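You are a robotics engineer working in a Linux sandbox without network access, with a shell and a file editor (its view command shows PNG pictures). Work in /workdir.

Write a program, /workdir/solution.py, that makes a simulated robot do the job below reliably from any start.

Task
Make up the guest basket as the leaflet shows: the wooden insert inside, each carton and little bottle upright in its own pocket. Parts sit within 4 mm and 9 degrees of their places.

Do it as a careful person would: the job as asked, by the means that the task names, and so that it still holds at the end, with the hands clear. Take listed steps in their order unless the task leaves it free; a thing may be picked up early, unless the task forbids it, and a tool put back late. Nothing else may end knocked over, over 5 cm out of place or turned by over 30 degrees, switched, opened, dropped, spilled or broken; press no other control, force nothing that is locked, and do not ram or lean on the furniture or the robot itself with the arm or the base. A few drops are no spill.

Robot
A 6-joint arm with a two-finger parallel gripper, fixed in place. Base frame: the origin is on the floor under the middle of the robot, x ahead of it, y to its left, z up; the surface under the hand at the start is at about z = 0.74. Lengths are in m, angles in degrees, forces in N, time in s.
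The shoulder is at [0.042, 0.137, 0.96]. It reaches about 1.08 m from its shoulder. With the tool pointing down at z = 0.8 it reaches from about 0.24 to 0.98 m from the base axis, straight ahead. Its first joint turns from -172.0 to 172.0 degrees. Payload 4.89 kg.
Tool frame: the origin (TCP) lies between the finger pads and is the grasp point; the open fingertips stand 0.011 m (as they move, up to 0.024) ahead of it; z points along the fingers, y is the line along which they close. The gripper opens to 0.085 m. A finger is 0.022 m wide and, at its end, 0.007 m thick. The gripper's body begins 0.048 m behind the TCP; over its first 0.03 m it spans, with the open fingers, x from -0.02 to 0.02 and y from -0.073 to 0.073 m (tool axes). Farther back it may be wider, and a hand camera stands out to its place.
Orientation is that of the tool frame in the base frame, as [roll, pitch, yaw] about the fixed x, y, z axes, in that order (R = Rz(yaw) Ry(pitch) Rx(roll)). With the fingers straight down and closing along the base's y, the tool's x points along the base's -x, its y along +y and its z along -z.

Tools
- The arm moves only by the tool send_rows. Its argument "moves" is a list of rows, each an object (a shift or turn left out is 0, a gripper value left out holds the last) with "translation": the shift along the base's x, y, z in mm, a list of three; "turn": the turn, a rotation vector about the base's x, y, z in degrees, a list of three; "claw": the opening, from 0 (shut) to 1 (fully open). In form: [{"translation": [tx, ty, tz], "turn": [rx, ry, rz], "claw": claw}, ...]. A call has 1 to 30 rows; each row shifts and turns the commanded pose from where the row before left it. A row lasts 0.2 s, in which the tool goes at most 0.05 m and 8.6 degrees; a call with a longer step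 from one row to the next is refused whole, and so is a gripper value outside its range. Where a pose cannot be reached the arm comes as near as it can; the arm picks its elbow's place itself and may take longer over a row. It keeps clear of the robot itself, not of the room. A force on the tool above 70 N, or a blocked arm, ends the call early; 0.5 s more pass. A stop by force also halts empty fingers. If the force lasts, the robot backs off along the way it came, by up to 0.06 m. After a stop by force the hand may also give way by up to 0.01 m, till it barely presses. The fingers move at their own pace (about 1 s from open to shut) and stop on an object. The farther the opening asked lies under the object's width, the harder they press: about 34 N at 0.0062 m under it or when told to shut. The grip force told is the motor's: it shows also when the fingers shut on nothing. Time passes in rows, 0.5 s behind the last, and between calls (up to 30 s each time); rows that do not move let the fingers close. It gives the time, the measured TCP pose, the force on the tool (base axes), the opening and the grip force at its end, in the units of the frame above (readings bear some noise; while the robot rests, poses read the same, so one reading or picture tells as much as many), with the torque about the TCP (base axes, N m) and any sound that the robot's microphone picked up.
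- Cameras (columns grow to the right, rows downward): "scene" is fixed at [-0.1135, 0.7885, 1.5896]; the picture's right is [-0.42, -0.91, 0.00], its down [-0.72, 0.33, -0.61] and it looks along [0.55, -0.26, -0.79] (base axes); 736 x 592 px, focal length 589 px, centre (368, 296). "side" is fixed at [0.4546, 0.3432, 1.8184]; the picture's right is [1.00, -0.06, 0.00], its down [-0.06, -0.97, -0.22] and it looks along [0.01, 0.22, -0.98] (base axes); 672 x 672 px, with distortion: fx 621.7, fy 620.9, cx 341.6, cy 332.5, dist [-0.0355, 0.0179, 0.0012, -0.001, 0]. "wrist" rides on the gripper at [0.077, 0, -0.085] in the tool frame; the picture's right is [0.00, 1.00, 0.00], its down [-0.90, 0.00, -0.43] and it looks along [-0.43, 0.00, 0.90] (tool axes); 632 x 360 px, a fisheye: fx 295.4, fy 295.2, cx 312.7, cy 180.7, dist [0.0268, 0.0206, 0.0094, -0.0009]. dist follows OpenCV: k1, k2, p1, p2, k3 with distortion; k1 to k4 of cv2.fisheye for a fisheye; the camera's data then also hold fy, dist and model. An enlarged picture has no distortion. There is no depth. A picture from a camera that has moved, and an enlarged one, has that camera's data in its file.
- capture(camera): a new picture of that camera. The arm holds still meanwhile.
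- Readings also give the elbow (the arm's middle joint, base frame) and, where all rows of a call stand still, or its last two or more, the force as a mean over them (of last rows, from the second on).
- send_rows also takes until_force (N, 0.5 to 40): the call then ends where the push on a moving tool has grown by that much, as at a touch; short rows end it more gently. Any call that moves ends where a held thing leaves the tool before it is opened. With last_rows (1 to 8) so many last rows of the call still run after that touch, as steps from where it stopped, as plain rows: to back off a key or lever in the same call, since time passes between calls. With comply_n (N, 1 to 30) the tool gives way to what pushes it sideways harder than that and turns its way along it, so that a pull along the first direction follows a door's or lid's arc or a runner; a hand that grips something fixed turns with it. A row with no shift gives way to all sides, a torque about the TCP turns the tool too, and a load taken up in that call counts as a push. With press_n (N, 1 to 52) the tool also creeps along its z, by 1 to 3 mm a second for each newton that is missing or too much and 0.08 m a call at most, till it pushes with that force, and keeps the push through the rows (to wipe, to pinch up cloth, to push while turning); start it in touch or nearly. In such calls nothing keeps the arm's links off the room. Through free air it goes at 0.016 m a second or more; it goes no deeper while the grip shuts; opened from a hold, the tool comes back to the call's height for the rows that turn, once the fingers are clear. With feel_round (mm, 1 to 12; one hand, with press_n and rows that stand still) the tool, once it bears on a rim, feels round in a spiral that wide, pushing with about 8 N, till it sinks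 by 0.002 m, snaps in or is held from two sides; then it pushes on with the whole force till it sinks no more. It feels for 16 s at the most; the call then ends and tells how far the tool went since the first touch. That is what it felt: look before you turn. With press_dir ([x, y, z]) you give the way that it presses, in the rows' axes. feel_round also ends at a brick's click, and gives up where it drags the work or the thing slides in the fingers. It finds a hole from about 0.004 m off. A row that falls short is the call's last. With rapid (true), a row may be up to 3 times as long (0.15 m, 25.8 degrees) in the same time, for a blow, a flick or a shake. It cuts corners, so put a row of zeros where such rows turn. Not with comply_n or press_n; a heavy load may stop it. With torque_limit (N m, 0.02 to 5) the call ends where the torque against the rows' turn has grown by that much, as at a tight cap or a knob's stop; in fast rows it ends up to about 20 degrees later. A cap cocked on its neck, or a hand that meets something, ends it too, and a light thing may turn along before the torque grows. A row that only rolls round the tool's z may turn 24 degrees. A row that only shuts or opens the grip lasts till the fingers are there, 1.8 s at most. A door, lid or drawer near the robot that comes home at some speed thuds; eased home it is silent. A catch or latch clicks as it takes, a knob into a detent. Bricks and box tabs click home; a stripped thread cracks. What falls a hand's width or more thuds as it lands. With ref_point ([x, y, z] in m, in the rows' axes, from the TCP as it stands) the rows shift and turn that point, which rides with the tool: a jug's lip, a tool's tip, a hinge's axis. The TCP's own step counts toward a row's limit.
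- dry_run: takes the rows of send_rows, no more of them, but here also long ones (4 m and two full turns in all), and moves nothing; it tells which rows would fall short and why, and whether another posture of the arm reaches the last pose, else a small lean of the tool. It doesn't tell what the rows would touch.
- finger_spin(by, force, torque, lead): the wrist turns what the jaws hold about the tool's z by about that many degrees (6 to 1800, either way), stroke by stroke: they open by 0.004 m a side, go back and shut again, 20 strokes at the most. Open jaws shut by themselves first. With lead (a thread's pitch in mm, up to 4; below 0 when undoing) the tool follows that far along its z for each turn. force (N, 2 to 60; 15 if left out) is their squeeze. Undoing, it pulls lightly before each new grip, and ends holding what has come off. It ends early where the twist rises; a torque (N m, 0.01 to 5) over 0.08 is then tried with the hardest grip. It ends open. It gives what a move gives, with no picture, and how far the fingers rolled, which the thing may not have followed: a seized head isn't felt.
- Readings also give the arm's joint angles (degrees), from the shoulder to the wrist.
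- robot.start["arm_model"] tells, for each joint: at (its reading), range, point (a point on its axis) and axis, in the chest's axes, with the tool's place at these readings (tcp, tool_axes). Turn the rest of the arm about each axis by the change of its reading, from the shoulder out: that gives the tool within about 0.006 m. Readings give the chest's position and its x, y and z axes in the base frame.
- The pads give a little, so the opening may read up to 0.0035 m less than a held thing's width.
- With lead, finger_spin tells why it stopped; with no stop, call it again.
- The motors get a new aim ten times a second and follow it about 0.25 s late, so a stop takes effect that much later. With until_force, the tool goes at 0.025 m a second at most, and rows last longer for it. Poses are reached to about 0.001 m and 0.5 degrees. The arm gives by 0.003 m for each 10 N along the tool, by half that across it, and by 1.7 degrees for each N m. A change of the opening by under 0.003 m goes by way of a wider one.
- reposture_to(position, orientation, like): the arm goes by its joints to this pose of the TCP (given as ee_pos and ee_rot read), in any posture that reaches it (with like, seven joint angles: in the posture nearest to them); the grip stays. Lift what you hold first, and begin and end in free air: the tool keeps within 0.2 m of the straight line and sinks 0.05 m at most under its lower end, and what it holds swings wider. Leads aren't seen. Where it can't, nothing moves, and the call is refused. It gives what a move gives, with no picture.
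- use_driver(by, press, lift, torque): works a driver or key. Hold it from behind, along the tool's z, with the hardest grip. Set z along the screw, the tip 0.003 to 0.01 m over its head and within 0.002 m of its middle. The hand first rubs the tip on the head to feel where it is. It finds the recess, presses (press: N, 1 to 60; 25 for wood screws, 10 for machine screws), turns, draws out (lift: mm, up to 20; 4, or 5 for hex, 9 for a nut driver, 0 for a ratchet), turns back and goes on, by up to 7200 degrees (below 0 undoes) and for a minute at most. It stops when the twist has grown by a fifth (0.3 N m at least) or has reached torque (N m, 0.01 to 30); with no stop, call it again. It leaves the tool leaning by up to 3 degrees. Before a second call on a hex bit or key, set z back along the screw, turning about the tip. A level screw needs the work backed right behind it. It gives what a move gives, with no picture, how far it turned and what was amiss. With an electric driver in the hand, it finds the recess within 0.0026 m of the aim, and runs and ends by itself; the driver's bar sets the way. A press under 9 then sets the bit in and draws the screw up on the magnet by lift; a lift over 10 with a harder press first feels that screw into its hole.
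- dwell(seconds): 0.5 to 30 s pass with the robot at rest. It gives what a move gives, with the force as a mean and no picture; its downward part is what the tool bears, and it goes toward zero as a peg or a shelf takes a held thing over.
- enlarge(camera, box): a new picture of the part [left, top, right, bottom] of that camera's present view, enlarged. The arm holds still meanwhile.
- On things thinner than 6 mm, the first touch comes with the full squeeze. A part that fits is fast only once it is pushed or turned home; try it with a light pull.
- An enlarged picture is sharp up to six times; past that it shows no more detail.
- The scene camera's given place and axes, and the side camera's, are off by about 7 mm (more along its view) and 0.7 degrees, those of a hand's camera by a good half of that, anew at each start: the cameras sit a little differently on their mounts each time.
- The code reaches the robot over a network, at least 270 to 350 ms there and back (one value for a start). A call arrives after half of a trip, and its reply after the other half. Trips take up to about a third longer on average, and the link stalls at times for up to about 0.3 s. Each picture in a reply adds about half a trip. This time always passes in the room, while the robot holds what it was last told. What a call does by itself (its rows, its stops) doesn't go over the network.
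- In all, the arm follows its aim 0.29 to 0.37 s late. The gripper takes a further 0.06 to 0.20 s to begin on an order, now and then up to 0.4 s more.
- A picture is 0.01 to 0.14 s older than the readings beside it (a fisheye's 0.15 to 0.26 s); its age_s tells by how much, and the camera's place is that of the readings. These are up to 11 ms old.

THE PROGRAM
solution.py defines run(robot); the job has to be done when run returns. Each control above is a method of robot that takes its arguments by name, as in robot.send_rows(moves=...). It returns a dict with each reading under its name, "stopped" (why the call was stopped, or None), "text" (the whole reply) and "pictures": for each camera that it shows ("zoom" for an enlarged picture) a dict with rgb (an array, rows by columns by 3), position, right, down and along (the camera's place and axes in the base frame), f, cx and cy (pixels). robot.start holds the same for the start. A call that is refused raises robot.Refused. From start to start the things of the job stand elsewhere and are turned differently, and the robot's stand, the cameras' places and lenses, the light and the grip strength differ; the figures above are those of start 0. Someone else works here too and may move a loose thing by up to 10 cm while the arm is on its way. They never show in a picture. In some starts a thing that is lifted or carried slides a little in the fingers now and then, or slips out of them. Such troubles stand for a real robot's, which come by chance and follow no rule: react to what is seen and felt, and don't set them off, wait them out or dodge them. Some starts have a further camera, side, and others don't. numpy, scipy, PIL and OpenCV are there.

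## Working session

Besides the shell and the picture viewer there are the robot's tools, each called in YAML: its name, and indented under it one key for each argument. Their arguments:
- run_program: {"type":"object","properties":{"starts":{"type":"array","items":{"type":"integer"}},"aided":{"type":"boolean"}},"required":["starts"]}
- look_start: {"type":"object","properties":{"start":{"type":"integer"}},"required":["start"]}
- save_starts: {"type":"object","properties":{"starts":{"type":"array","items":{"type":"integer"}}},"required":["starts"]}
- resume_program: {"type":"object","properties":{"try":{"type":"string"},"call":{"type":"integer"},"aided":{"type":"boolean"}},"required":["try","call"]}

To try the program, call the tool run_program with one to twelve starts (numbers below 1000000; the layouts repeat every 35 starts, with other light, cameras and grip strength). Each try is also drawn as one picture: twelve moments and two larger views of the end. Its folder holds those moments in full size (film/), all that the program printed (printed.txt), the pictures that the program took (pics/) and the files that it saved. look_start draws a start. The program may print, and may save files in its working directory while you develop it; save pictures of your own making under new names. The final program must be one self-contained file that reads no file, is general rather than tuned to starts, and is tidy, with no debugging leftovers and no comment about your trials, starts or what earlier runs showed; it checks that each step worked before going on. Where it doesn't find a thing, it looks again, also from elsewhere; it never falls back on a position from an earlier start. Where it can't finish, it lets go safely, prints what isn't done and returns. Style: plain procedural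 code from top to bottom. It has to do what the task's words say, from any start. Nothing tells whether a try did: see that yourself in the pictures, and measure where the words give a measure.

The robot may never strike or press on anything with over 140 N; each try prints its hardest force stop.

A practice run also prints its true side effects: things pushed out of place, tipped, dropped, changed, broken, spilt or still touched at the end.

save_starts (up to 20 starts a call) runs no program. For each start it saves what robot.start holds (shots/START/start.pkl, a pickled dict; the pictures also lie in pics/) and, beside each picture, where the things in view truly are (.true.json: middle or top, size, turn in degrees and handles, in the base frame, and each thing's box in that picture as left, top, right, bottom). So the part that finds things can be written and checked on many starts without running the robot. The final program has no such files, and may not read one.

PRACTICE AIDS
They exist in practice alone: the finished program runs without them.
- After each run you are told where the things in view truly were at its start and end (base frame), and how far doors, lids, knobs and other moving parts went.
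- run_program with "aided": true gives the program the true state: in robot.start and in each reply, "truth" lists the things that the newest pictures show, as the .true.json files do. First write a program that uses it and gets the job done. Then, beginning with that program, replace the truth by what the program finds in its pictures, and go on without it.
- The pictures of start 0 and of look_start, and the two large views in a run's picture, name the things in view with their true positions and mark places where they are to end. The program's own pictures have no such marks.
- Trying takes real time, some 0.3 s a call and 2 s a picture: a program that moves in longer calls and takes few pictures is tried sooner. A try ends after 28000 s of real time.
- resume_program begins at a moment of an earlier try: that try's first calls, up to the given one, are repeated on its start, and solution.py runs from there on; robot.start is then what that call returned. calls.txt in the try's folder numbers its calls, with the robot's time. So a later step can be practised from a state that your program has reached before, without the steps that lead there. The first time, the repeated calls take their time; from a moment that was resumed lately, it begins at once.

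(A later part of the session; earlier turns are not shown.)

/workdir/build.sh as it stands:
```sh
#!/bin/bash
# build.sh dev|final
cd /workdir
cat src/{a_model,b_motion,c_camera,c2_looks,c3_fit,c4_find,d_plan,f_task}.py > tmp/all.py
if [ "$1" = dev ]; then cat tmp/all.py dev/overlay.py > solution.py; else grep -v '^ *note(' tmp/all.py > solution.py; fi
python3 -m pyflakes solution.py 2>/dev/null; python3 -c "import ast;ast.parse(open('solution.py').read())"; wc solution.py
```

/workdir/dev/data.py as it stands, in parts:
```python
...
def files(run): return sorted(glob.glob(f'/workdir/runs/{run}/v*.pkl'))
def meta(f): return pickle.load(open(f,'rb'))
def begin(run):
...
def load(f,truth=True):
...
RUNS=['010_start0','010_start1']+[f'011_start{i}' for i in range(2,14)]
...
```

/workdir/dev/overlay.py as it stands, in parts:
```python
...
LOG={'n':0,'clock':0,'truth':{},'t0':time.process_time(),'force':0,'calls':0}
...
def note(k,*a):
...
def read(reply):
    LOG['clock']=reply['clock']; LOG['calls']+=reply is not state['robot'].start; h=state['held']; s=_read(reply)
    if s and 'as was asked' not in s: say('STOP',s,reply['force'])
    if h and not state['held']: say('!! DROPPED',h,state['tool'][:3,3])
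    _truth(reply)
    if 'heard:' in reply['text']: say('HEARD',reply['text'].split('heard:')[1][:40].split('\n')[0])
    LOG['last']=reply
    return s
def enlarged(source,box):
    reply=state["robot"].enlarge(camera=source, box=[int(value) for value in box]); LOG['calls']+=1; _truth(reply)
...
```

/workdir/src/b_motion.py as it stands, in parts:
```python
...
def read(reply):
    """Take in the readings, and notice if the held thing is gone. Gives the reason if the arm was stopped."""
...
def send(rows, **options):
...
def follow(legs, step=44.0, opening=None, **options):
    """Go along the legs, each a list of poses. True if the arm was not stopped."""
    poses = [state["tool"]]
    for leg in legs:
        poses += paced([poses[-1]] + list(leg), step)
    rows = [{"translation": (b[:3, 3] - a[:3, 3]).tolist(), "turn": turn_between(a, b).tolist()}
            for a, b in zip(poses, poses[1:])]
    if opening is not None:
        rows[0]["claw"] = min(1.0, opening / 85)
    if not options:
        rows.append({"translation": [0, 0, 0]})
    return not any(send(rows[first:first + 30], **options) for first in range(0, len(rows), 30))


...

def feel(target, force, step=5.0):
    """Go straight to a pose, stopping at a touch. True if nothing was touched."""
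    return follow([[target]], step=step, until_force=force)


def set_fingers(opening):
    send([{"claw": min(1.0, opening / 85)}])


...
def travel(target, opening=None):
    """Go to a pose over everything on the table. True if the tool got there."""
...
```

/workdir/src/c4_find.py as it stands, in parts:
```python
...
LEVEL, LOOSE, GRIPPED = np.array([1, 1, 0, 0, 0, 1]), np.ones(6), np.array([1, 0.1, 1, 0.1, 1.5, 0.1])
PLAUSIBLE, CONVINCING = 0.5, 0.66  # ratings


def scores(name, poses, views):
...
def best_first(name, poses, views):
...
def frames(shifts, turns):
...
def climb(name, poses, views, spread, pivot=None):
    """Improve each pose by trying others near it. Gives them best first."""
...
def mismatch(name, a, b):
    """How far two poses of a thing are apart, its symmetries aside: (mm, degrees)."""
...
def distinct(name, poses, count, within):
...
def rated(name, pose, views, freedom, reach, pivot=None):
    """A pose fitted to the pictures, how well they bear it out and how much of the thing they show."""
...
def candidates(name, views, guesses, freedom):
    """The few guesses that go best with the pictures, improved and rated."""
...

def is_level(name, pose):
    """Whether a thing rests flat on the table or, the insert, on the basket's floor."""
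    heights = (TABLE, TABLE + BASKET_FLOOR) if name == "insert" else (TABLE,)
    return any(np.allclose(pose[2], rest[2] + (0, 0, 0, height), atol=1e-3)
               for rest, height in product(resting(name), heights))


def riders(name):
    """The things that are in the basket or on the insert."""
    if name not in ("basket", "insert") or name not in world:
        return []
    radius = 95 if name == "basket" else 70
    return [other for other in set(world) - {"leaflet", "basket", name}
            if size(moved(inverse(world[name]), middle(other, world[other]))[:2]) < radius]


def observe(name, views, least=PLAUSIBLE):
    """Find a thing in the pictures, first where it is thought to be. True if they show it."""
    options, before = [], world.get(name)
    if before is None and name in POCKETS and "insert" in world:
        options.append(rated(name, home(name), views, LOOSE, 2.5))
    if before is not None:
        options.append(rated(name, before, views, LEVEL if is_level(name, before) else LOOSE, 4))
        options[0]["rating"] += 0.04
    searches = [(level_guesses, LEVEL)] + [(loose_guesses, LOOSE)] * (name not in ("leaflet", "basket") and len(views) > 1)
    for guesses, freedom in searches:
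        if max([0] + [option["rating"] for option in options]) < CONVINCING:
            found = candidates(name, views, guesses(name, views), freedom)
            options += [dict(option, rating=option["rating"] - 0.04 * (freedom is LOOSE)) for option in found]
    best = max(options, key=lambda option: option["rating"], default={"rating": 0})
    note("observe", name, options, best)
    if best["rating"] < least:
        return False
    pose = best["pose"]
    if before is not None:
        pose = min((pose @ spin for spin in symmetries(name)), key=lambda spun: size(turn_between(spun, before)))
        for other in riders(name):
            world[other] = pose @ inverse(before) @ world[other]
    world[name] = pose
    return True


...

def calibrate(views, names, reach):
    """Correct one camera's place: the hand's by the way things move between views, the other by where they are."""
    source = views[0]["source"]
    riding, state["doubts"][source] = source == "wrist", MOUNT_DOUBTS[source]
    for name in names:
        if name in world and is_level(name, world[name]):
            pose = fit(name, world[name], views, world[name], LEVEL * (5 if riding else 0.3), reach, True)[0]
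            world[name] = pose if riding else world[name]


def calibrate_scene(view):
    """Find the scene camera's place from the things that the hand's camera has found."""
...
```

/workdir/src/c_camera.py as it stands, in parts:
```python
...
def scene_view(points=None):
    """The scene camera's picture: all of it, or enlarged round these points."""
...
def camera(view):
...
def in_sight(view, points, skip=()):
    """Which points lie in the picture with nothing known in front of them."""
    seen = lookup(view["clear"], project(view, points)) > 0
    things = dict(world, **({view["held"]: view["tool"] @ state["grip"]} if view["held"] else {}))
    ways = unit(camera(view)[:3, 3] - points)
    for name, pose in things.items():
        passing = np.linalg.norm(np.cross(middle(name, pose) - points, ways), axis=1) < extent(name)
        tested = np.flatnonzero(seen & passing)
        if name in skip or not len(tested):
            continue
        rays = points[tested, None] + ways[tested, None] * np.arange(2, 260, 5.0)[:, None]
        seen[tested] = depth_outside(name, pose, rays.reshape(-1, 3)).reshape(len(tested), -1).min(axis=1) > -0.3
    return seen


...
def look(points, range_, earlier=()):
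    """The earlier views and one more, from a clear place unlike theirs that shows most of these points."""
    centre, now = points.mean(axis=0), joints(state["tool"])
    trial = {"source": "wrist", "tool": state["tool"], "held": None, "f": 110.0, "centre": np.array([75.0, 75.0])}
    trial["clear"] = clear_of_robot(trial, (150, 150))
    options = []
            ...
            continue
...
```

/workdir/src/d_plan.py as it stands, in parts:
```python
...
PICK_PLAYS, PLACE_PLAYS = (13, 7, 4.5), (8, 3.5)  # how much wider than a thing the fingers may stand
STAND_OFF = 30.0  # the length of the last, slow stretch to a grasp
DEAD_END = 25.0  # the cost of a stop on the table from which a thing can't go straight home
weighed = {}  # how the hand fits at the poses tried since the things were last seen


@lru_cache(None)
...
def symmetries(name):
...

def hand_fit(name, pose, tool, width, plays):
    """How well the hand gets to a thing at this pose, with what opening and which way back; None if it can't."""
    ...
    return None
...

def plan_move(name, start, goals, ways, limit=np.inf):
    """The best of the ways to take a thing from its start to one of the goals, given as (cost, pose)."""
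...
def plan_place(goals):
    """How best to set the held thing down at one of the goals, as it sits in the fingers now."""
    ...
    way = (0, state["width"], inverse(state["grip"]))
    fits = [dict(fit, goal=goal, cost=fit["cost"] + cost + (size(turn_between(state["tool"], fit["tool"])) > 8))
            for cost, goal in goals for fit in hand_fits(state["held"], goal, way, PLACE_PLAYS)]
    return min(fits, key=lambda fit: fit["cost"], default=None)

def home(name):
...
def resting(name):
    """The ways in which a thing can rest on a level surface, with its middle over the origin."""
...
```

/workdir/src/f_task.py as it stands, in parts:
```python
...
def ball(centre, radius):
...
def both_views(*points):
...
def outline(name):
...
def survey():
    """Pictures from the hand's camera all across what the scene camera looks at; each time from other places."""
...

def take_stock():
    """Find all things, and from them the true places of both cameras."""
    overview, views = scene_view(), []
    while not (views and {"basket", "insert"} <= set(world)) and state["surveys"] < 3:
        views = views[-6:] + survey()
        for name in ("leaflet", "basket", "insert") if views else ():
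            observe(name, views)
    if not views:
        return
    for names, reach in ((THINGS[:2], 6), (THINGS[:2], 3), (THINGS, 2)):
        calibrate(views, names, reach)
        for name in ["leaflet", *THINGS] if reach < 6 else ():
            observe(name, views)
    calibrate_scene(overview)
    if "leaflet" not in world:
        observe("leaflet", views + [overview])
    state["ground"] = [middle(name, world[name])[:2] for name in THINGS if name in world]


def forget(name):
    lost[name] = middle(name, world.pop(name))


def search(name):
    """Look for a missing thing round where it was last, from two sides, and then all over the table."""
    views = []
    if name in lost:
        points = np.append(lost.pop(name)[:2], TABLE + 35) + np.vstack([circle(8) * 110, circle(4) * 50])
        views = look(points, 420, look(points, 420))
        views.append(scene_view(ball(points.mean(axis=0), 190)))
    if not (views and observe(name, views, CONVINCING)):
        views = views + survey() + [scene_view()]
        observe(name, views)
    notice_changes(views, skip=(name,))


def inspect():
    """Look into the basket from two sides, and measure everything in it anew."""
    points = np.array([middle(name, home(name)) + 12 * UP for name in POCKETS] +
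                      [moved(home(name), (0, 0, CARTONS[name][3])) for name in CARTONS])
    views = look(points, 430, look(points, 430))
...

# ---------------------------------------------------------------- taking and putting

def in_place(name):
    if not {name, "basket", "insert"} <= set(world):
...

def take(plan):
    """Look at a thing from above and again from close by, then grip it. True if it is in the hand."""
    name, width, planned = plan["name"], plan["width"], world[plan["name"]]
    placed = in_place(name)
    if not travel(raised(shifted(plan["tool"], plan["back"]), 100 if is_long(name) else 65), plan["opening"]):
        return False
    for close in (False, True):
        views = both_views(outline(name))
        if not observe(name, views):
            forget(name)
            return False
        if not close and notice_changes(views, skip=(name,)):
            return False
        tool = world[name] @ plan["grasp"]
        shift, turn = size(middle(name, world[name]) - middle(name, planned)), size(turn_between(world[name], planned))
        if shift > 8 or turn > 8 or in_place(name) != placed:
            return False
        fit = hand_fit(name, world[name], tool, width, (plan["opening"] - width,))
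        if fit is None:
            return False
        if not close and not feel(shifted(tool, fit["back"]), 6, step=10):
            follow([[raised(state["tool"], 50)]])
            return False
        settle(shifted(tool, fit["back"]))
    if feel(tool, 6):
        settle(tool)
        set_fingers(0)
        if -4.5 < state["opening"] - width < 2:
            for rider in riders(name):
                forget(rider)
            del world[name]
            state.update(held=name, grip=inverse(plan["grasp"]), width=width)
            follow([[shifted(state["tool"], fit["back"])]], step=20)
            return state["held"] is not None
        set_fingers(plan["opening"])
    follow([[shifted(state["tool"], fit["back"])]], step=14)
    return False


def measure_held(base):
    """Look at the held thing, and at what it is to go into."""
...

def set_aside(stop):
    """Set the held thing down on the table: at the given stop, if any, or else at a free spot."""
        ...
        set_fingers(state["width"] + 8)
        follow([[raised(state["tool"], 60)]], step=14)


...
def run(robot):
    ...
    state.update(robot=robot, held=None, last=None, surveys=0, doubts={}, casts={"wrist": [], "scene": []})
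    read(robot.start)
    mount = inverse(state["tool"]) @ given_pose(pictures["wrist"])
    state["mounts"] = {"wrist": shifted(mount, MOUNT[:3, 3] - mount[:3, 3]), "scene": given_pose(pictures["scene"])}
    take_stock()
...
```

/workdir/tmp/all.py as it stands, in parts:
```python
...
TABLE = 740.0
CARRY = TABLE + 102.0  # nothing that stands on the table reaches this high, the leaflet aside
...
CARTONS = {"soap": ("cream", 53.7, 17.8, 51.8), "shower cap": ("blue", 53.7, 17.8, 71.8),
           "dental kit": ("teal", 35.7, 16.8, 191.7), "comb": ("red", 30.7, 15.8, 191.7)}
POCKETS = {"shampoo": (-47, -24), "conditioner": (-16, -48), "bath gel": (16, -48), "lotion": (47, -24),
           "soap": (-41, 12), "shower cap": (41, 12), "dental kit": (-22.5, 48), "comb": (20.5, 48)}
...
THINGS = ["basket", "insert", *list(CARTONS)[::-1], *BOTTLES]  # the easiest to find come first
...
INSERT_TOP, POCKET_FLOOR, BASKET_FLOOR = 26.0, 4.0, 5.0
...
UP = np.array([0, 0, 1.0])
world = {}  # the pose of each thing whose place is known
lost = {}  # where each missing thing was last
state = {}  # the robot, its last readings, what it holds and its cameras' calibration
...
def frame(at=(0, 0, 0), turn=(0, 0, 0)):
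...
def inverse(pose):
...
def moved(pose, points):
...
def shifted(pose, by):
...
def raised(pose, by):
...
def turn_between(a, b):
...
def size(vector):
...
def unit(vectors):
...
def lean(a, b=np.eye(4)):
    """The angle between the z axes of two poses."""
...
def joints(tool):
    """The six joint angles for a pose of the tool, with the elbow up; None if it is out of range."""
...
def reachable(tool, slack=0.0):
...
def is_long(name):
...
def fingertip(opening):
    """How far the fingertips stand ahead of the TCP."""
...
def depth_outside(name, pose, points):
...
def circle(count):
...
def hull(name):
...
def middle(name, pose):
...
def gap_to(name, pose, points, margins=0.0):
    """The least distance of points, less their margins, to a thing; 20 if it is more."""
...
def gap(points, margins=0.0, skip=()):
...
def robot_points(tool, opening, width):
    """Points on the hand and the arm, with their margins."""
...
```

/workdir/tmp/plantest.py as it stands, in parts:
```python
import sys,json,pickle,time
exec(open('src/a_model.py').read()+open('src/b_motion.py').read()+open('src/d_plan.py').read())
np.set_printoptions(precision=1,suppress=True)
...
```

```bash
cd /workdir && for r in runs/01[012]_*; do echo "== $r: $(ls $r | grep -v '^[vs][0-9]' | tr '\n' ' ')"; cat $r/log.txt $r/printed.txt 2>/dev/null | grep -i "MOVED\|DROP\|SLID\|HEARD" | head -12 | cut -c1-150; done | head -150
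```

```text
== runs/010_start0: calls.txt film film.png pics printed.txt solution.py 
[ 39.8]   seen insert moved [-26.  48.   0.] tilt 0 yaw 169.0 z [0.74, 0.806]
[440.5]   seen comb moved [-4.  -3.3 -0. ] tilt 0 yaw 43.0 z [0.749, 0.941]
== runs/010_start1: calls.txt film film.png pics printed.txt solution.py 
[488.8]   seen comb moved [-3.6  3.  -0.8] tilt 0 yaw -42.0 z [0.749, 0.941]
== runs/011_start10: calls.txt film film.png pics printed.txt solution.py 
[150.9] !! MOVED lotion [-34.  23. -15.] tilt 90 hand at [ 73.9 -42.6 135.9]
[537.8] !! SLID comb [137.7 261.3  71.1] tilt 90 vs 77.47 opening 0.0
[605.9] !! MOVED comb [-3. -3.  0.] tilt 0 hand at [ 20.5 -12.6 128.7]
[611.1]   seen comb moved [-4.6 -4.4 -1.1] tilt 0 yaw 41.0 z [0.749, 0.941]
== runs/011_start11: calls.txt film film.png pics printed.txt solution.py 
[ 78.2] !! SLID insert [-1.   0.1  1.5] tilt 1 vs 0.1 opening 18.5
[ 84.1] !! SLID insert [ 2.1 -0.1  0.2] tilt 0 vs 0.0 opening 18.5
[120.7] !! SLID shampoo [-0.1 -0.3  2. ] tilt 0 vs 0.2 opening 23.2
[280.6] !! MOVED bath gel [-4.  4.  0.] tilt 180 hand at [ 20.2 -25.2  13.3]
[288.7]   seen bath gel moved [-4.  4.  0.] tilt 180 yaw -139.0 z [0.74, 0.795]
[307.7] !! MOVED bath gel [-5.  6.  0.] tilt 180 hand at [ 20.8 -23.8  13.7]
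[320.7]   seen bath gel moved [-5.  6.  0.] tilt 180 yaw -153.0 z [0.74, 0.795]
[335.2] !! MOVED bath gel [-3.  7.  0.] tilt 180 hand at [ 17.8 -27.   12.8]
[343.7]   seen bath gel moved [-3.  7.  0.] tilt 180 yaw -156.0 z [0.74, 0.795]
[362.6] !! MOVED bath gel [-2.  7.  0.] tilt 180 hand at [ 13.6 -29.   13.8]
[371.2]   seen bath gel moved [-2.  7.  0.] tilt 180 yaw -166.0 z [0.74, 0.795]
[387.0] !! MOVED bath gel [0. 6. 0.] tilt 180 hand at [ 11.2 -30.2  13.2]
== runs/011_start12: calls.txt film film.png pics printed.txt solution.py 
[505.3] !! MOVED comb [2. 3. 0.] tilt 0 hand at [ 11.4 -20.2 158. ]
[509.0]   seen comb moved [ 4.1  4.6 -1.2] tilt 0 yaw 46.0 z [0.749, 0.941]
== runs/011_start13: calls.txt film film.png pics printed.txt solution.py 
[405.7] !! MOVED comb [ 61. -69.   0.] tilt 90 hand at [-39.4  74.8  49.1]
[423.0]   seen comb moved [ 61. -69.   0.] tilt 90 yaw 28.0 z [0.74, 0.756]
[469.0] !! MOVED comb [-3.  2.  0.] tilt 0 hand at [ -5.9 -19.7 132.3]
[474.0]   seen comb moved [-4.1  3.6 -0.8] tilt 0 yaw -43.0 z [0.749, 0.941]
== runs/011_start2: calls.txt film film.png pics printed.txt solution.py 
[450.3] !! MOVED comb [-3.  2. -1.] tilt 1 hand at [ -9.7 -19.2 123.5]
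[455.6]   seen comb moved [-3.3  3.9 -0.8] tilt 0 yaw -42.0 z [0.749, 0.941]
== runs/011_start3: calls.txt film film.png pics printed.txt solution.py 
[454.9] !! MOVED comb [-4.  2. -1.] tilt 0 hand at [ -3.2 -22.6 170.7]
[458.4]   seen comb moved [-5.9  2.8 -0.5] tilt 0 yaw -27.0 z [0.749, 0.941]
== runs/011_start4: calls.txt film film.png pics printed.txt solution.py 
[430.0] !! MOVED comb [-3.  3. -1.] tilt 0 hand at [ -9.3 -20.4 125. ]
[435.3]   seen comb moved [-4.5  4.5 -1.2] tilt 0 yaw -42.0 z [0.749, 0.941]
== runs/011_start5: calls.txt film film.png pics printed.txt solution.py 
[ 48.6] !! MOVED basket [ 0. -4.  0.] tilt 0 hand at [-13.   59.2 137.9]
[ 76.1] !! MOVED basket [ -5. -18.   0.] tilt 0 hand at [ -3.7 181.3  36.4]
[ 76.1] !! MOVED insert [ -4.  -3. -12.] tilt 25 hand at [-1.7  8.3  6.4]
[ 83.1] !! MOVED basket [ 0. -3.  0.] tilt 0 hand at [  1.1 200.7  26.3]
[ 86.2]   seen basket moved [ -5. -22.   0.] tilt 0 yaw 129.0 z [0.74, 0.829]
[ 86.2]   seen insert moved [-6. -7. 20.] tilt 25 yaw -2.0 z [0.739, 0.865]
[161.7] !! MOVED basket [ 0. -4.  0.] tilt 0 hand at [-54.4 161.3  47.7]
[161.7] !! MOVED insert [ -5.  -9. -29.] tilt 0 hand at [-48.4 -27.7  29.7]
[172.1]   seen basket moved [ 0. -4.  0.] tilt 0 yaw 130.0 z [0.74, 0.829]
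[172.1]   seen insert moved [-5. -9.  2.] tilt 0 yaw 2.0 z [0.74, 0.806]
[286.2] !! MOVED conditioner [3. 0. 0.] tilt 0 hand at [61.  23.  34.5]
heard: thud
== runs/011_start6: calls.txt film film.png pics printed.txt solution.py 
[480.0] !! MOVED comb [-3.  3.  0.] tilt 0 hand at [ -9.4 -18.  131.7]
[485.0]   seen comb moved [-3.8  4.4 -0.7] tilt 0 yaw -49.0 z [0.749, 0.941]
== runs/011_start7: calls.txt film film.png pics printed.txt solution.py 
[475.8] !! MOVED comb [-3.  2. -1.] tilt 0 hand at [-10.5 -18.6 157.5]
[479.4]   seen comb moved [-3.7  4.8 -1.1] tilt 0 yaw -47.0 z [0.749, 0.941]
== runs/011_start8: calls.txt film film.png pics printed.txt solution.py 
[ 83.6] !! SLID insert [ 1.6 -0.6 -0.8] tilt 0 vs 0.32 opening 18.8
[397.5] !! SLID dental kit [2.5 0.2 2.6] tilt 0 vs 0.28 opening 35.8
[415.1]   seen dental kit moved [-0.1 -1.2 -3. ] tilt 0 yaw -32.0 z [0.749, 0.941]
[422.8] !! MOVED comb [-85. -44.   0.] tilt 90 hand at [-45.   36.   50.4]
[444.3]   seen comb moved [-85. -44.   0.] tilt 90 yaw 53.0 z [0.74, 0.756]
[490.0] !! MOVED comb [-4.  2. -1.] tilt 0 hand at [ -4.9 -19.7 125. ]
[495.4]   seen comb moved [-5.5  2.9 -1.1] tilt 0 yaw -32.0 z [0.749, 0.941]
== runs/011_start9: calls.txt film film.png pics printed.txt solution.py 
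[446.9] !! MOVED comb [-2.  2. -1.] tilt 1 hand at [ -9.  -18.3 157.2]
[450.6]   seen comb moved [-3.7  4.6 -0.9] tilt 0 yaw -42.0 z [0.749, 0.941]
== runs/012_start11: calls.txt film film.png log.txt pics printed.txt solution.py 
[377.9] !! MOVED insert [2. 2. 0.] tilt 0 hand at [-28.2 -10.6  66.6]
[395.4] !! MOVED basket [2. 2. 0.] tilt 0 hand at [-28.2 -10.6  59.8]
[395.4] !! MOVED insert [2. 2. 0.] tilt 0 hand at [-30.2 -11.6  65.8]
[408.4] !! MOVED conditioner [ 6. -6.  0.] tilt 90 hand at [-141.1  -57.9   93.5]
[422.1]   seen conditioner moved [ 6. -6.  0.] tilt 90 yaw 135.0 z [0.737, 0.768]
[425.8] !! MOVED insert [2. 2. 0.] tilt 0 hand at [-30.1 -11.5  67.2]
[443.0]   seen soap moved [ -1.2  -0.4 -32.2] tilt 25 yaw 42.0 z [0.749, 0.819]
[472.9] !! MOVED basket [5. 4. 0.] tilt 0 hand at [-21.1  -4.8  52.3]
[472.9] !! MOVED insert [5. 5. 0.] tilt 0 hand at [-23.1  -5.8  58.3]
[472.9] !! MOVED shampoo [5. 5. 0.] tilt 0 hand at [-3.1 44.2 60.3]
[472.9] !! MOVED conditioner [ 17. -12.   0.] tilt 90 hand at [-136.1  -44.8   84.3]
[472.9] !! MOVED bath gel [5. 4. 0.] tilt 0 hand at [-67.1  20.2  60.3]
== runs/012_start14: calls.txt film film.png log.txt pics printed.txt solution.py 
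[550.7] !! MOVED comb [ 3.  3. -1.] tilt 0 hand at [-17.8   7.9 131.3]
[555.8]   seen comb moved [ 3.6  3.8 -0.8] tilt 0 yaw -135.0 z [0.749, 0.941]
== runs/012_start15: calls.txt film film.png log.txt pics printed.txt solution.py 
[489.9] !! MOVED comb [3. 3. 0.] tilt 0 hand at [-17.7   8.3 133.7]
[494.8]   seen comb moved [ 3.1  4.5 -1.2] tilt 0 yaw -135.0 z [0.749, 0.941]
== runs/012_start16: calls.txt film film.png log.txt pics printed.txt solution.py 
heard: thud
[424.6]   seen comb moved [ 125.4  -26.5 -215.9] tilt 90 yaw 33.0 z [0.74, 0.756]
== runs/012_start17: calls.txt film film.png log.txt pics printed.txt solution.py 
[437.9] !! SLID comb [-1.7  0.   3.6] tilt 4 vs 3.38 opening 30.9
[462.4] !! SLID comb [-4.1  0.1  3.6] tilt 7 vs 3.5 opening 30.9
[477.1] !! SLID comb [-1.9 -0.5  4.6] tilt 56 vs 63.8 opening 30.9
[504.9] !! SLID comb [4.5 0.4 2.9] tilt 8 vs 3.31 opening 30.9
[521.4] !! MOVED comb [-46. -27. -41.] tilt 102 hand at [-14.6 -24.3 149.1]
[526.1]   seen comb moved [-48.1 -28.  -50.6] tilt 102 yaw -51.0 z [0.795, 0.859]
[540.2] !! MOVED comb [-4.  2. -2.] tilt 102 hand at [62.5 50.2 24.9]
[547.0] !! MOVED shower cap [ 1. -5.  4.] tilt 8 hand at [28.2 57.5 66.5]
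[547.0] !! MOVED comb [ 2. -3.  6.] tilt 95 hand at [66.2 48.5 26.5]
[548.5] !! MOVED comb [ 1.  0. -6.] tilt 93 hand at [64.2 51.5 20.5]
[553.2]   seen shower cap moved [ 2. -6.  1.] tilt 8 yaw -45.0 z [0.75, 0.829]
[563.6] !! MOVED comb [2. 3. 5.] tilt 77 hand at [76.5 22.6 24.7]
== runs/012_start18: calls.txt film film.png log.txt pics printed.txt solution.py 
heard: thud
== runs/012_start5: calls.txt film film.png log.txt pics printed.txt solution.py 
[399.6] !! SLID comb [ 2.5 -0.5  3.7] tilt 4 vs 3.6 opening 30.8
[418.0] !! SLID comb [ 1.2 -0.3  3. ] tilt 74 vs 77.17 opening 30.8
[441.6] !! SLID comb [ 3.6 -0.4  1.7] tilt 75 vs 77.52 opening 30.8
[479.5] !! MOVED shower cap [-3. -2.  1.] tilt 7 hand at [  3.4  15.4 173.3]
[481.6] !! MOVED shower cap [ 4.  2. -1.] tilt 0 hand at [  6.5  17.1 212. ]
[481.6] !! MOVED comb [ -5.  -4. -22.] tilt 105 hand at [ 23.5   1.1 149. ]
[486.2]   seen comb moved [-46.7 -22.6 -50.9] tilt 105 yaw -61.0 z [0.794, 0.86]
[527.7] !! SLID comb [-1.3 -2.1 94.7] tilt 90 vs 89.9 opening 0.1
heard: thud
[627.9] !! SLID comb [-1.2  0.5  3.6] tilt 175 vs 3.58 opening 30.6
[667.0] !! MOVED comb [-46.  -9. -40.] tilt 83 hand at [ -7.1 -15.2 146.4]
[671.2]   seen comb moved [-56.3 -13.  -52.3] tilt 83 yaw -69.0 z [0.798, 0.852]
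== runs/012_start8: calls.txt film film.png log.txt pics printed.txt solution.py 
[288.0] !! SLID lotion [0.4 0.6 2.8] tilt 5 vs 0.1 opening 23.2
[524.3] !! SLID comb [ 4.5 -0.2  2.3] tilt 3 vs 3.29 opening 30.8
[543.0] !! MOVED comb [-3.  1.  0.] tilt 0 hand at [ -7.  -19.7 160.7]
[546.5]   seen comb moved [-3.2  3.6 -0.5] tilt 0 yaw -36.0 z [0.749, 0.941]
```

```bash
cd /workdir && mkdir -p old/v3 && cp src/*.py old/v3/ && python3 - <<'E'
import re
def sub(path, old, new, count=1):
    s=open(path).read()
    assert s.count(old)>=1, (path, old[:60])
    open(path,'w').write(s.replace(old,new,count))
def between(path, start, end, new):
    s=open(path).read(); i=s.index(start); j=s.index(end,i) if end else len(s)
    open(path,'w').write(s[:i]+new+s[j:])

B='src/b_motion.py'
sub(B,'''    poses = [state["tool"]]
    for leg in legs:''','''    poses = [state["aim"]]
    for leg in legs:''')
between(B,'    return not any(send(rows[first','def feel(','''    free = not any(send(rows[first:first + 30], **options) for first in range(0, len(rows), 30))
    # Rows count from the arm's aim. The readings scatter round that, so they correct it only in part.
    arrived = free and size((state["tool"] - poses[-1])[:3, 3]) < 3 and size(turn_between(state["tool"], poses[-1])) < 2
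    state["arrivals"] = min(state["arrivals"] + 1, 5) if arrived else 1
    state["aim"] = between(poses[-1], state["tool"], 1 / state["arrivals"])
    return free


''')
sub(B,'''def set_fingers(''','''def withdraw(by):
    follow([[shifted(state["aim"], by)]], step=16)


def set_fingers(''')

C='src/c_camera.py'
between(C,'        rays = points[tested, None]','    return seen','''        rays = points[tested, None] + ways[tested, None] * along[:, None]
        room = depth_outside(name, pose, rays.reshape(-1, 3)).reshape(len(tested), -1)
        seen[tested] = (room > np.minimum(along / 12 - 0.5, 1.5)).all(axis=1)
''')
sub(C,'''    ways = unit(camera(view)[:3, 3] - points)
''','''    ways, along = unit(camera(view)[:3, 3] - points), np.arange(2, 260, 5.0)
''')
sub(C,'"held": None, "f": 110.0','"held": state["held"], "f": 110.0')

F='src/c4_find.py'
sub(F,'''PLAUSIBLE, CONVINCING = 0.5, 0.66  # ratings
''','''PLAUSIBLE, CONVINCING = 0.5, 0.66  # ratings
SHOWN = 0.35  # the share of a thing's outline that a picture must show to tell anything about it
''')
between(F,'def is_level(','def riders(','''def is_level(name, pose):
    """Whether a thing rests flat on the table or, the insert, on the basket's floor."""
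    heights = (TABLE, TABLE + BASKET_FLOOR) if name == "insert" else (TABLE,)
    return any(abs(middle(name, pose)[2] - middle(name, rest)[2] - height) < 1e-3
               for rest, height in product(resting(name), heights))


def is_seated(name, pose):
    return name in POCKETS and "insert" in world and size((pose - home(name))[:3, 3]) < 4 and lean(pose) < 9


''')
between(F,'def observe(','def calibrate(','''def best_of(options):
    return max(options, key=lambda option: option["rating"], default={"rating": 0})


def favoured(option, by):
    return dict(option, rating=option["rating"] + by)


def tracked(name, pose, views):
    """A thing fitted near a pose, with no more freedom than it has there."""
    if not is_seated(name, pose):
        return rated(name, pose, views, LEVEL if is_level(name, pose) else LOOSE, 4)
    leans, sway = ((0, -5.5, 5.5), 0.4) if is_long(name) else ((0,), 0)
    starts = [home(name) @ frame((0, 0, 11), (angle, 0, 0)) @ frame((0, 0, -11)) for angle in leans]
    freedom = np.array([0.3, 0.3, 0, sway, sway, 0.3])
    return favoured(best_of(rated(name, start, views, freedom, 3, start) for start in starts), 0.1)  # it stands in shade


def find(name, views, loosely):
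    """The likeliest pose of a thing: in its pocket, flat on the table or, loosely, at any angle."""
    options = [tracked(name, home(name), views)] if name in POCKETS and "insert" in world else []
    for guesses, freedom in [(level_guesses, LEVEL)] + [(loose_guesses, LOOSE)] * loosely:
        if best_of(option for option in options if option["share"] > SHOWN)["rating"] < CONVINCING:
            found = candidates(name, views, guesses(name, views), freedom)
            options += [favoured(option, -0.04 * (freedom is LOOSE)) for option in found]
    return best_of(option for option in options if option["share"] > SHOWN)


def observe(name, views, least=CONVINCING):
    """Measure a thing where it is thought to be, or find it elsewhere with at least this rating.

    False if it is missing. A thing whose place the pictures don't show is taken to be there still.
    """
    before = world.get(name)
    best = first = {"rating": 0, "share": 1} if before is None else tracked(name, before, views)
    if best["share"] < SHOWN:
        note("observe", name, [first], first)
        return True
    if best["rating"] < CONVINCING and not (name == "insert" and name in riders("basket")):
        loosely = before is None or not (is_level(name, before) or is_seated(name, before))
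        other = find(name, views, loosely and name not in ("leaflet", "basket"))
        best = other if other["rating"] > max(least, first["rating"] + 0.08) else first
    note("observe", name, [first], best)
    if best["rating"] < min(least, PLAUSIBLE):
        return False
    pose = best["pose"]
    if before is not None:
        pose = min((pose @ spin for spin in symmetries(name)), key=lambda spun: size(turn_between(spun, before)))
        for other in riders(name) if name == "insert" or max(mismatch(name, pose, before)) > 3 else ():
            world[other] = pose @ inverse(before) @ world[other]
    world[name] = pose
    return True


def notice_changes(views, skip=()):
    """Measure anew what the pictures don't show quite in its old place. True if something has moved."""
    changed = False
    for name in [name for name in THINGS if name in world and name not in skip]:
        before = world[name]
        seen = tracked(name, before, views)
        if seen["share"] > 0.5 and (seen["rating"] < PLAUSIBLE or mismatch(name, before, seen["pose"])[0] > 3):
            observe(name, views)
            changed |= mismatch(name, before, world[name])[0] > 3
    return changed


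def observe_grip(views):
    """Find the held thing, which may have slid and pivoted in the fingers. True if the pictures show it."""
    name, pose = state["held"], state["tool"] @ state["grip"]
    pivot = state["tool"] @ frame((0, 0, fingertip(state["opening"]) - 12))
    options = [rated(name, pose, views, GRIPPED, 4, pivot)]
    steps = np.array(list(product(range(-12, 13, 6), [0], range(-6, 19, 6), [0], range(-80, 81, 4), [0])), float)
    tried = pivot @ frames(steps[:, :3], steps[:, 3:]) @ inverse(pivot) @ pose
    tried = climb(name, distinct(name, best_first(name, tried, views), 4, 4), views, np.array([2, 0, 2, 0, 2, 0]), pivot)
    options += [favoured(rated(name, start, views, GRIPPED, 3, pivot), -0.04) for start in distinct(name, tried, 3, 3)]
    if best_of(options)["rating"] < CONVINCING:
        tried = climb(name, np.array([option["pose"] for option in options]), views, np.array([3, 2, 3, 12, 6, 12]), pivot)
        options += [favoured(rated(name, start, views, LOOSE, 3, pivot), -0.12) for start in tried[:2]]
    best = best_of(options)
    note("grip", name, options, best)
    if best["rating"] >= PLAUSIBLE:
        state["grip"] = inverse(state["tool"]) @ best["pose"]
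    return best["rating"] >= PLAUSIBLE


''')
sub(F,'''            pose = fit(name, world[name], views, world[name], LEVEL * (5 if riding else 0.3), reach, True)[0]
''','''            pivot = frame(middle(name, world[name]))
            pose = fit(name, world[name], views, pivot, LEVEL * (5 if riding else 0.3), reach, True)[0]
''')

D='src/d_plan.py'
sub(D,'''weighed = {}  # how the hand fits at the poses tried since the things were last seen
''','''weighed = {}  # how the hand fits at the poses tried since the things were last seen
failures = []  # the tool's poses at which a thing could not be taken or put
''')
between(D,'def hand_fit(','def plan_move(','''def hand_fit(name, pose, tool, width, plays, slack=0.0):
    """How well the hand gets to a thing at this pose, with what opening and which way back; None if it can't.

    Slack lets a move that is under way go on with a little less room than it was planned with.
    """
    if tool[2, 2] > -0.45 + slack / 10 or not reachable(tool, 3 * slack) or not reachable(raised(tool, 110), 3 * slack):
        return None
    angles, least = joints(tool), 0.7 - slack
    strain = abs(angles[5]) / 150 + max(0, 35 - angles[2]) / 20 + max(0, abs(angles[4] - 90) - 45) / 15
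    strain += sum(3 * max(0, 1 - size((tool - other)[:3, 3]) / 20 - size(turn_between(tool, other)) / 30)
                  for other in failures)
    for rank, play in enumerate(plays):
        points, margins = robot_points(tool, width + play, width)
        if (points[:, 2] - margins).min() < TABLE + 1.2 - 3 * slack or gap_to(name, pose, points, margins) < least:
            return None
        room = gap(points, margins, skip=(name,))
        for slanted, back in enumerate((UP, -tool[:3, 2]) if room > least + 0.3 else ()):
            shifts = np.vstack([np.outer((0.25, 0.55, 1), back * STAND_OFF), back * STAND_OFF + np.outer((22, 50), UP)])
            swept = (points[::2] + shifts[:, None]).reshape(-1, 3), np.tile(margins[::2], len(shifts))
            if min(gap_to(name, pose, *swept), gap(*swept, skip=(name,))) > least:
                return {"cost": strain + rank ** 2 + max(0, 9 - room) / 3 + 2 * slanted, "tool": tool, "pose": pose,
                        "opening": width + play, "back": back * STAND_OFF, "roll": angles[5]}
    return None


def hand_fits(name, pose, way, plays, slack=0.0):
    """The fits of one way of holding a thing at this pose, over the thing's symmetries."""
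    _, width, grasp = way
    key = (pose.tobytes(), grasp.tobytes(), plays, slack)
    if key not in weighed:
        fits = [hand_fit(name, pose @ spin, pose @ spin @ grasp, width, plays, slack) for spin in symmetries(name)]
        weighed[key] = [fit for fit in fits if fit]
    return weighed[key]


''')
between(D,'    fits = [dict(fit, goal=goal, cost','    return min(fits','''    fits = [dict(fit, goal=goal, cost=fit["cost"] + cost + 3 * slack + (size(turn_between(state["tool"], fit["tool"])) > 8))
            for (cost, goal), slack in product(goals, (0, 1))
            for fit in hand_fits(state["held"], goal, way, PLACE_PLAYS, slack)]
''')

T='src/f_task.py'
between(T,'def take_stock(','# ---------------------------------------------------------------- taking','''def take_stock():
    """Find all things, and from them the true places of both cameras."""
    overview, views = scene_view(), []
    while not {"basket", "insert"} <= set(world) and state["surveys"] < 3:
        views = views[-6:] + survey()
        for name in ("leaflet", "basket", "insert") if views else ():
            observe(name, views, PLAUSIBLE if name == "insert" else 0.35)
            calibrate(views, [name for name in THINGS[:2]], 5)
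    if not views:
        return
    for name in ["leaflet", *THINGS]:
        observe(name, views, PLAUSIBLE)
    calibrate(views, THINGS, 2)
    for name in THINGS:
        observe(name, views, PLAUSIBLE)
    calibrate_scene(overview)
    if "leaflet" not in world:
        observe("leaflet", views + [overview], PLAUSIBLE)
    state["ground"] = [middle(name, world[name])[:2] for name in THINGS if name in world]


def forget(name):
    if not riders(name):
        lost[name] = middle(name, world.pop(name))


def look_round(place):
    """Pictures of the table round a place, from three sides."""
    points = np.append(place[:2], TABLE + 35) + np.vstack([circle(8) * 110, circle(4) * 50])
    views = look(points, 420, look(points, 420)) + [scene_view(ball(points.mean(axis=0), 190))]
    notice_changes(views)
    return views


def search(name):
    """Look for a missing thing round where it was last, and then all over the table."""
    views = look_round(lost.pop(name)) if name in lost else []
    if not (views and observe(name, views)):
        views = views + survey() + [scene_view()]
        notice_changes(views)
        observe(name, views, PLAUSIBLE)


def inspect():
    """Look into the basket from two sides, and measure everything in it anew."""
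    points = np.array([middle(name, home(name)) + 12 * UP for name in POCKETS] +
                      [moved(home(name), (0, 0, CARTONS[name][3])) for name in CARTONS])
    views = look(points, 430, look(points, 430))
    views.append(scene_view(np.vstack([points, outline("insert")])))
    for name in THINGS:
        if name in world and not observe(name, views):
            forget(name)


''')
between(T,'def take(plan)','def set_aside(','''def take(plan):
    """Look at a thing from above and again from close by, then grip it. True if it is in the hand."""
    name, width, planned = plan["name"], plan["width"], world[plan["name"]]
    placed = in_place(name)
    if not travel(raised(shifted(plan["tool"], plan["back"]), 100 if is_long(name) else 65), plan["opening"]):
        failures.append(plan["tool"])
        return False
    for close in (False, True):
        views = both_views(outline(name))
        if not observe(name, views):
            forget(name)
            return False
        if not close and notice_changes(views, skip=(name,)):
            return False
        tool = world[name] @ plan["grasp"]
        shift, turn = size(middle(name, world[name]) - middle(name, planned)), size(turn_between(world[name], planned))
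        fit = hand_fit(name, world[name], tool, width, (plan["opening"] - width,), slack=0.6)
        if fit is None or shift > 8 or turn > 8 or in_place(name) != placed:
            return False
        over = shifted(tool, fit["back"])
        free = follow([[over], [tool]], step=5, until_force=6) if close else feel(over, 6, step=10)
        if not free:
            break
    if free:
        set_fingers(0)
        if -4.5 < state["opening"] - width < 2:
            lost.update({rider: middle(rider, world.pop(rider)) for rider in riders(name)})
            state.update(held=name, grip=inverse(state["tool"]) @ world.pop(name), width=width)
            withdraw(fit["back"])
            return state["held"] is not None
        set_fingers(plan["opening"])
    withdraw(fit["back"])
    failures.append(tool)
    forget(name)
    return False


def measure_held(base, doubtful):
    """Look at the held thing, and at what it is to go into; at that from elsewhere too if it is in doubt."""
    points = [moved(state["tool"] @ state["grip"], hull(state["held"]))] + ([outline(base)] if base else [])
    views = both_views(*points)
    if not observe_grip(views):
        read(state["robot"].dwell(seconds=0.5))
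    if base and state["held"]:
        hidden = tracked(base, world[base], views)["share"] < SHOWN
        if doubtful and hidden or not observe(base, views):
            observe(base, look_round(middle(base, world[base])))


def lower(goals, base, mouth):
    """Bring the held thing over a goal and down till it stands there, looking after each move.

    Goals gives the goals as they are now; the mouth is the height over them at which the thing may first touch.
    Gives the hand's fit at the goal, or None if the thing didn't get there.
    """
    misses, entry = 0, mouth + 7
    for turn in range(20):
        place = state["held"] and plan_place(goals())
        if not place:
            return None
        tool, foot, pose = place["tool"], state["grip"][:3, 3], state["tool"] @ state["grip"]
        height = (pose - place["pose"])[2, 3]
        off = max(size((pose - place["pose"])[:2, 3]), size(turn_between(state["tool"], tool)))
        note("lower", state["held"], height, off, misses)
        if not turn or off > 15 or height < entry + 8 and off > 3.5:
            free = travel(raised(tool, CARRY - place["pose"][2, 3]))
        elif height > entry + 8:
            follow([[raised(tool, height)]], step=20)
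            free = feel(raised(tool, entry), 4)
        else:
            if size(turn_between(state["tool"], tool)) > 0.8:
                follow([[raised(tool, entry)]], step=20)
            # The hand keeps its turn from here on, so that the thing's foot goes just where it is sent.
            goal = moved(place["pose"], NUDGES[misses])
            down = shifted(state["aim"], goal - state["tool"][:3, :3] @ foot - state["aim"][:3, 3])
            follow([[raised(down, entry)]], step=20)
            feel(raised(down, -2.5), 4, step=3 if base == "insert" else 5)
            note("down", (moved(state["tool"], foot) - place["pose"][:3, 3]))
            if state["held"] and moved(state["tool"], foot)[2] - goal[2] < (2.5 if base else 7):
                return place
            free = False
        if not state["held"]:
            return None
        if not free:
            misses += 1
            withdraw(entry * UP)
        if misses == len(NUDGES) or not state["held"]:
            failures.append(tool)
            return None
        measure_held(base, not free and misses == 2)
    return None


def let_go(place):
    """Open the hand, draw it back and see where the thing stands."""
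    name, state["held"] = state["held"], None
    world[name] = place["pose"]
    set_fingers(place["opening"])
    withdraw(place["back"])
    travel(raised(state["aim"], 70))
    views = both_views(outline(name))
    if is_seated(name, world[name]):
        observe("insert", views)
    if not observe(name, views):
        forget(name)


''')
sub(T,'''def in_place(name):''','''NUDGES = [(0, 0, 0), (0, 0, 0), (0.8, 0.8, 0), (-0.8, -0.8, 0), (0.8, -0.8, 0), (-0.8, 0.8, 0)]  # for each try at a place


def in_place(name):''')
sub(T,'''---- taking and putting

NUDGES''','''---- taking and putting

NUDGES''')
sub(T,'''        follow([[raised(state["tool"], 60)]], step=14)
''','''        withdraw(60 * UP)
''')
sub(T,'''    read(robot.start)
''','''    read(robot.start)
    state.update(aim=state["tool"], arrivals=5)
''')
sub(T,'calibrate(views, [name for name in THINGS[:2]], 5)','calibrate(views, THINGS[:2], 5)')
E
./build.sh dev; cat tmp/find1.py | head -30
```

```text
 1675 10174 80324 solution.py
exec(open('dev/data.py').read())
M=pickle.load(open('tmp/mounts.pkl','rb'))
LEVEL=(1,1,0,0,0,1)
for run in [RUNS[int(a)] for a in sys.argv[1:]]:
    state.pop('mount',None)
    V=[load(f,False) for f in files(run)[:6]]; world.clear()
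    T={}
    for v in V: T.update(v['d']['true'])
    W=meta(files(run)[7])['world']
    if 'leaflet' in W: T['leaflet']=W['leaflet']
    o='';t0=time.time()
    for n in ['leaflet','basket','insert']+list(CARTONS)[::-1]+list(BOTTLES):
        C=candidates(n,V,level_stances(n),LEVEL)
        if n=='insert':
            for k in range(2):
                for m in ('basket','insert'):
                    p=world.get(m,C[0][2]); world[m],s=fit(m,p,V,p,(5,5,0,0,0,3),6/(k+1),(3,3,3,.4,.4,.4))
            o+=' mount %s\n'%offs(inverse(M[run])@state['mount'],np.eye(4))
            C=candidates(n,V,level_stances(n),LEVEL)
        s,c,p=C[0]
        rest=[x for x in C if not alike(n,x[2],p,8)]+[(0,0,0)]
        e='?' if n not in T else '%.1f/%.0f'%(size(middle(n,p)-middle(n,T[n])), lean(p,T[n]) if n in BOTTLES else min(size(turn_between(p@q,T[n])) for q in symmetries(n)))
        o+=' |%s %.0f %.0f (%.0f %.0f) %s'%(n[:4],s*100,c*100,rest[0][0]*100,rest[0][1]*100,e)
        if C: world[n]=C[0][2]
    print(run,'%.0fs'%(time.time()-t0),o)
```

```bash
cd /workdir && python3 - <<'E'
s=open('src/f_task.py').read()
s=s.replace('''            state.update(held=name, grip=inverse(state["tool"]) @ world.pop(name), width=width)
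''','''            del world[name]
            state.update(held=name, grip=inverse(plan["grasp"]), width=width)
''')
open('src/f_task.py','w').write(s)
E
ls runs/011_start2 | head -5; ls runs/011_start2/s* runs/012_start14/s* 2>/dev/null | head -5
cat > tmp/stock.py <<'E'
exec(open('dev/data.py').read())
ALL=RUNS+[f'012_start{i}' for i in (14,15,16,17,18)]
for run in [ALL[int(a)] for a in sys.argv[1:]]:
    begin(run); state['mounts'].setdefault('scene',np.eye(4)); state['surveys']=0; state.pop('ground',None)
    F=files(run); F=[f for f in F if meta(f).get('source','wrist')=='wrist'][:6]
    V=[load(f,False) for f in F]; world.clear(); T={}
    for v in V: T.update(v['d']['true'])
    def survey():
        state['surveys']+=1; return V
    scene_view=lambda *a: None; calibrate_scene=lambda v: None
    R={}
    def note(k,n,o,b): R.setdefault(n,[]).append(int(b['rating']*100))
    t0=time.time()
    try: take_stock()
    except TypeError: pass
    print(run,'%.0fs'%(time.time()-t0),state['surveys'],*['|%s %s %s'%(n[:4],R.get(n),'%.1f/%.0f'%mismatch(n,world[n],T[n]) if n in world and n in T else '?') for n in ['leaflet']+THINGS])
E
export OMP_NUM_THREADS=1 OPENBLAS_NUM_THREADS=1; (timeout 550 python3 -u tmp/stock.py 0 1 2 3 4 5 6 7 8 9 > tmp/o1.txt 2>&1 & timeout 550 python3 -u tmp/stock.py 10 11 12 13 14 15 16 17 18 > tmp/o2.txt 2>&1; wait); cat tmp/o1.txt tmp/o2.txt | sed 's/, /,/g'
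```

```text
calls.txt
film
film.png
pics
printed.txt
runs/011_start2/solution.py
runs/012_start14/s006.pkl
runs/012_start14/s006.png
runs/012_start14/s012.pkl
runs/012_start14/s012.png
010_start0 9s 1 |leaf [71,73] ? |bask [68,88,87] 0.4/0 |inse [86,86,86] 1.4/0 |comb [92,92] 1.2/0 |dent [92,92] 1.0/0 |show [90,90] 1.4/0 |soap [80,80] 0.9/0 |sham [85,85] 0.3/0 |cond [81,80] 1.0/0 |bath [81,80] 0.9/0 |loti [77,78] 0.9/0
010_start1 9s 1 |leaf [79,77] ? |bask [78,85,85] 0.3/0 |inse [89,90,90] 0.5/0 |comb [93,93] 0.2/0 |dent [95,95] 0.7/0 |show [91,91] 0.1/1 |soap [89,89] 0.2/0 |sham [79,77] 0.8/0 |cond [78,81] 0.7/0 |bath [75,74] 0.7/0 |loti [77,77] 0.7/0
011_start2 8s 1 |leaf [72,73] ? |bask [83,85,85] 0.6/0 |inse [88,88,88] 1.3/0 |comb [93,93] 1.1/0 |dent [94,93] 0.8/0 |show [94,94] 0.6/1 |soap [86,85] 1.2/0 |sham [84,82] 0.6/0 |cond [84,84] 1.4/0 |bath [70,71] 0.2/0 |loti [71,71] 0.9/0
011_start3 7s 1 |leaf [62,75] ? |bask [68,85,85] 1.0/1 |inse [89,89,89] 0.9/0 |comb [93,93] 0.8/0 |dent [95,95] 0.5/0 |show [91,91] 0.8/0 |soap [87,88] 1.1/1 |sham [75,75] 0.4/0 |cond [84,83] 0.5/0 |bath [82,81] 0.1/0 |loti [73,74] 1.0/0
011_start4 8s 1 |leaf [78,76] ? |bask [80,88,88] 0.9/1 |inse [80,80,80] 2.5/1 |comb [94,94] 1.3/0 |dent [93,93] 1.2/0 |show [93,93] 1.4/0 |soap [89,89] 0.9/0 |sham [84,83] 1.7/0 |cond [79,78] 1.1/0 |bath [81,81] 1.7/0 |loti [70,70] 1.1/0
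011_start5 8s 1 |leaf [71,77] ? |bask [81,83,84] 1.3/1 |inse [85,85,85] 3.9/0 |comb [92,92] 1.1/0 |dent [93,93] 1.4/0 |show [91,91] 1.7/0 |soap [73,75] 0.6/0 |sham [80,78] 1.1/0 |cond [83,83] 2.2/0 |bath [66,67] 1.3/0 |loti [74,73] 1.3/0
011_start6 9s 1 |leaf [62,74] ? |bask [67,85,85] 0.6/0 |inse [87,87,86] 0.6/0 |comb [92,92] 1.1/0 |dent [91,90] 0.8/0 |show [85,84] 0.8/0 |soap [85,85] 0.7/0 |sham [84,85] 0.6/0 |cond [81,81] 0.4/0 |bath [71,71] 0.5/0 |loti [66,66] 1.5/0
011_start7 9s 1 |leaf [71,73] ? |bask [60,84,84] 0.4/0 |inse [87,88,88] 0.3/0 |comb [93,93] 0.5/0 |dent [95,95] 0.8/0 |show [88,88] 0.5/1 |soap [81,81] 0.4/0 |sham [79,78] 0.9/0 |cond [77,77] 0.4/0 |bath [71,71] 0.5/0 |loti [70,70] 0.5/0
011_start8 8s 1 |leaf [69,75] ? |bask [69,87,88] 1.2/0 |inse [88,88,88] 1.1/0 |comb [93,92] 1.4/0 |dent [83,83] 0.5/0 |show [94,94] 1.6/0 |soap [83,83] 1.6/1 |sham [71,70] 0.3/0 |cond [84,84] 1.5/0 |bath [68,68] 1.1/0 |loti [71,71] 1.2/0
011_start9 9s 1 |leaf [58,72] ? |bask [57,82,82] 0.9/1 |inse [85,85,85] 2.1/0 |comb [89,90] 1.6/0 |dent [85,85] 2.2/1 |show [87,88] 1.9/0 |soap [79,79] 0.6/0 |sham [82,82] 1.6/0 |cond [84,84] 1.8/0 |bath [78,77] 1.8/0 |loti [73,73] 1.2/0
011_start10 9s 1 |leaf [75,78] ? |bask [66,87,86] 0.9/0 |inse [87,87,87] 0.5/1 |comb [90,90] 0.4/0 |dent [89,90] 0.6/0 |show [90,90] 0.7/0 |soap [82,82] 0.7/0 |sham [76,75] 1.0/0 |cond [83,83] 0.8/0 |bath [83,83] 0.9/0 |loti [74,73] 0.6/0
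011_start11 10s 1 |leaf [75,77] ? |bask [60,85,85] 1.3/0 |inse [88,88,88] 1.8/0 |comb [91,91] 1.8/0 |dent [86,86] 1.8/0 |show [91,91] 3.0/0 |soap [88,88] 2.1/0 |sham [76,76] 0.8/0 |cond [82,81] 1.7/0 |bath [71,71] 1.3/0 |loti [72,72] 2.3/0
011_start12 11s 1 |leaf [69,71] ? |bask [68,83,84] 0.9/0 |inse [84,85,84] 1.6/0 |comb [88,88] 0.7/0 |dent [92,92] 1.0/0 |show [85,86] 1.4/0 |soap [82,83] 1.3/0 |sham [80,80] 1.3/0 |cond [80,80] 1.4/0 |bath [65,66] 1.1/0 |loti [65,64] 2.6/0
011_start13 8s 1 |leaf [67,72] ? |bask [79,83,83] 0.7/1 |inse [84,84,84] 1.6/0 |comb [93,92] 0.1/0 |dent [81,80] 1.0/1 |show [91,91] 1.3/0 |soap [85,85] 1.2/0 |sham [83,83] 1.4/0 |cond [80,81] 0.5/0 |bath [76,77] 0.9/0 |loti [69,69] 1.3/0
012_start14 9s 1 |leaf [63,73] ? |bask [66,88,87] 0.4/1 |inse [87,87,87] 0.2/0 |comb [92,93] 0.7/0 |dent [92,92] 0.7/0 |show [92,92] 1.1/0 |soap [83,83] 0.9/1 |sham [80,79] 0.2/0 |cond [76,75] 0.9/0 |bath [71,71] 1.4/0 |loti [76,76] 0.5/0
012_start15 9s 1 |leaf [74,75] ? |bask [72,89,89] 0.1/0 |inse [88,87,88] 1.0/0 |comb [92,92] 0.1/0 |dent [90,90] 0.6/0 |show [89,88] 0.4/1 |soap [87,87] 0.4/1 |sham [78,78] 0.6/0 |cond [86,86] 0.7/0 |bath [70,70] 0.9/0 |loti [74,75] 0.7/0
012_start16 9s 1 |leaf [63,73] ? |bask [62,91,91] 0.8/0 |inse [88,88,88] 0.3/0 |comb [92,92] 0.9/0 |dent [93,93] 0.8/0 |show [90,90] 0.4/0 |soap [86,86] 0.9/1 |sham [85,85] 0.4/0 |cond [86,85] 0.6/0 |bath [72,72] 0.8/0 |loti [70,70] 0.7/0
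012_start17 8s 1 |leaf [70,78] ? |bask [66,85,85] 0.5/0 |inse [88,88,88] 0.2/0 |comb [93,93] 0.7/0 |dent [93,93] 0.3/0 |show [85,85] 0.6/0 |soap [90,90] 0.5/0 |sham [85,85] 0.5/0 |cond [85,86] 0.2/0 |bath [68,68] 0.2/0 |loti [73,72] 0.6/0
012_start18 9s 1 |leaf [66,75] ? |bask [68,83,83] 0.5/0 |inse [84,84,84] 0.3/0 |comb [91,90] 0.3/0 |dent [93,93] 0.4/0 |show [82,82] 0.9/1 |soap [81,80] 0.5/1 |sham [83,83] 0.8/0 |cond [85,85] 0.8/0 |bath [71,69] 0.4/0 |loti [73,74] 0.4/0
```

```bash
cd /workdir && python3 - <<'E'
s=open('dev/overlay.py').read()
s=s.replace('''    LOG['last']=reply
''','''    LOG['last']=reply
    if LOG['calls']>750: raise RuntimeError('dev cap')
''')
open('dev/overlay.py','w').write(s)
E
./build.sh dev
```

```text
 1677 10179 80389 solution.py
```

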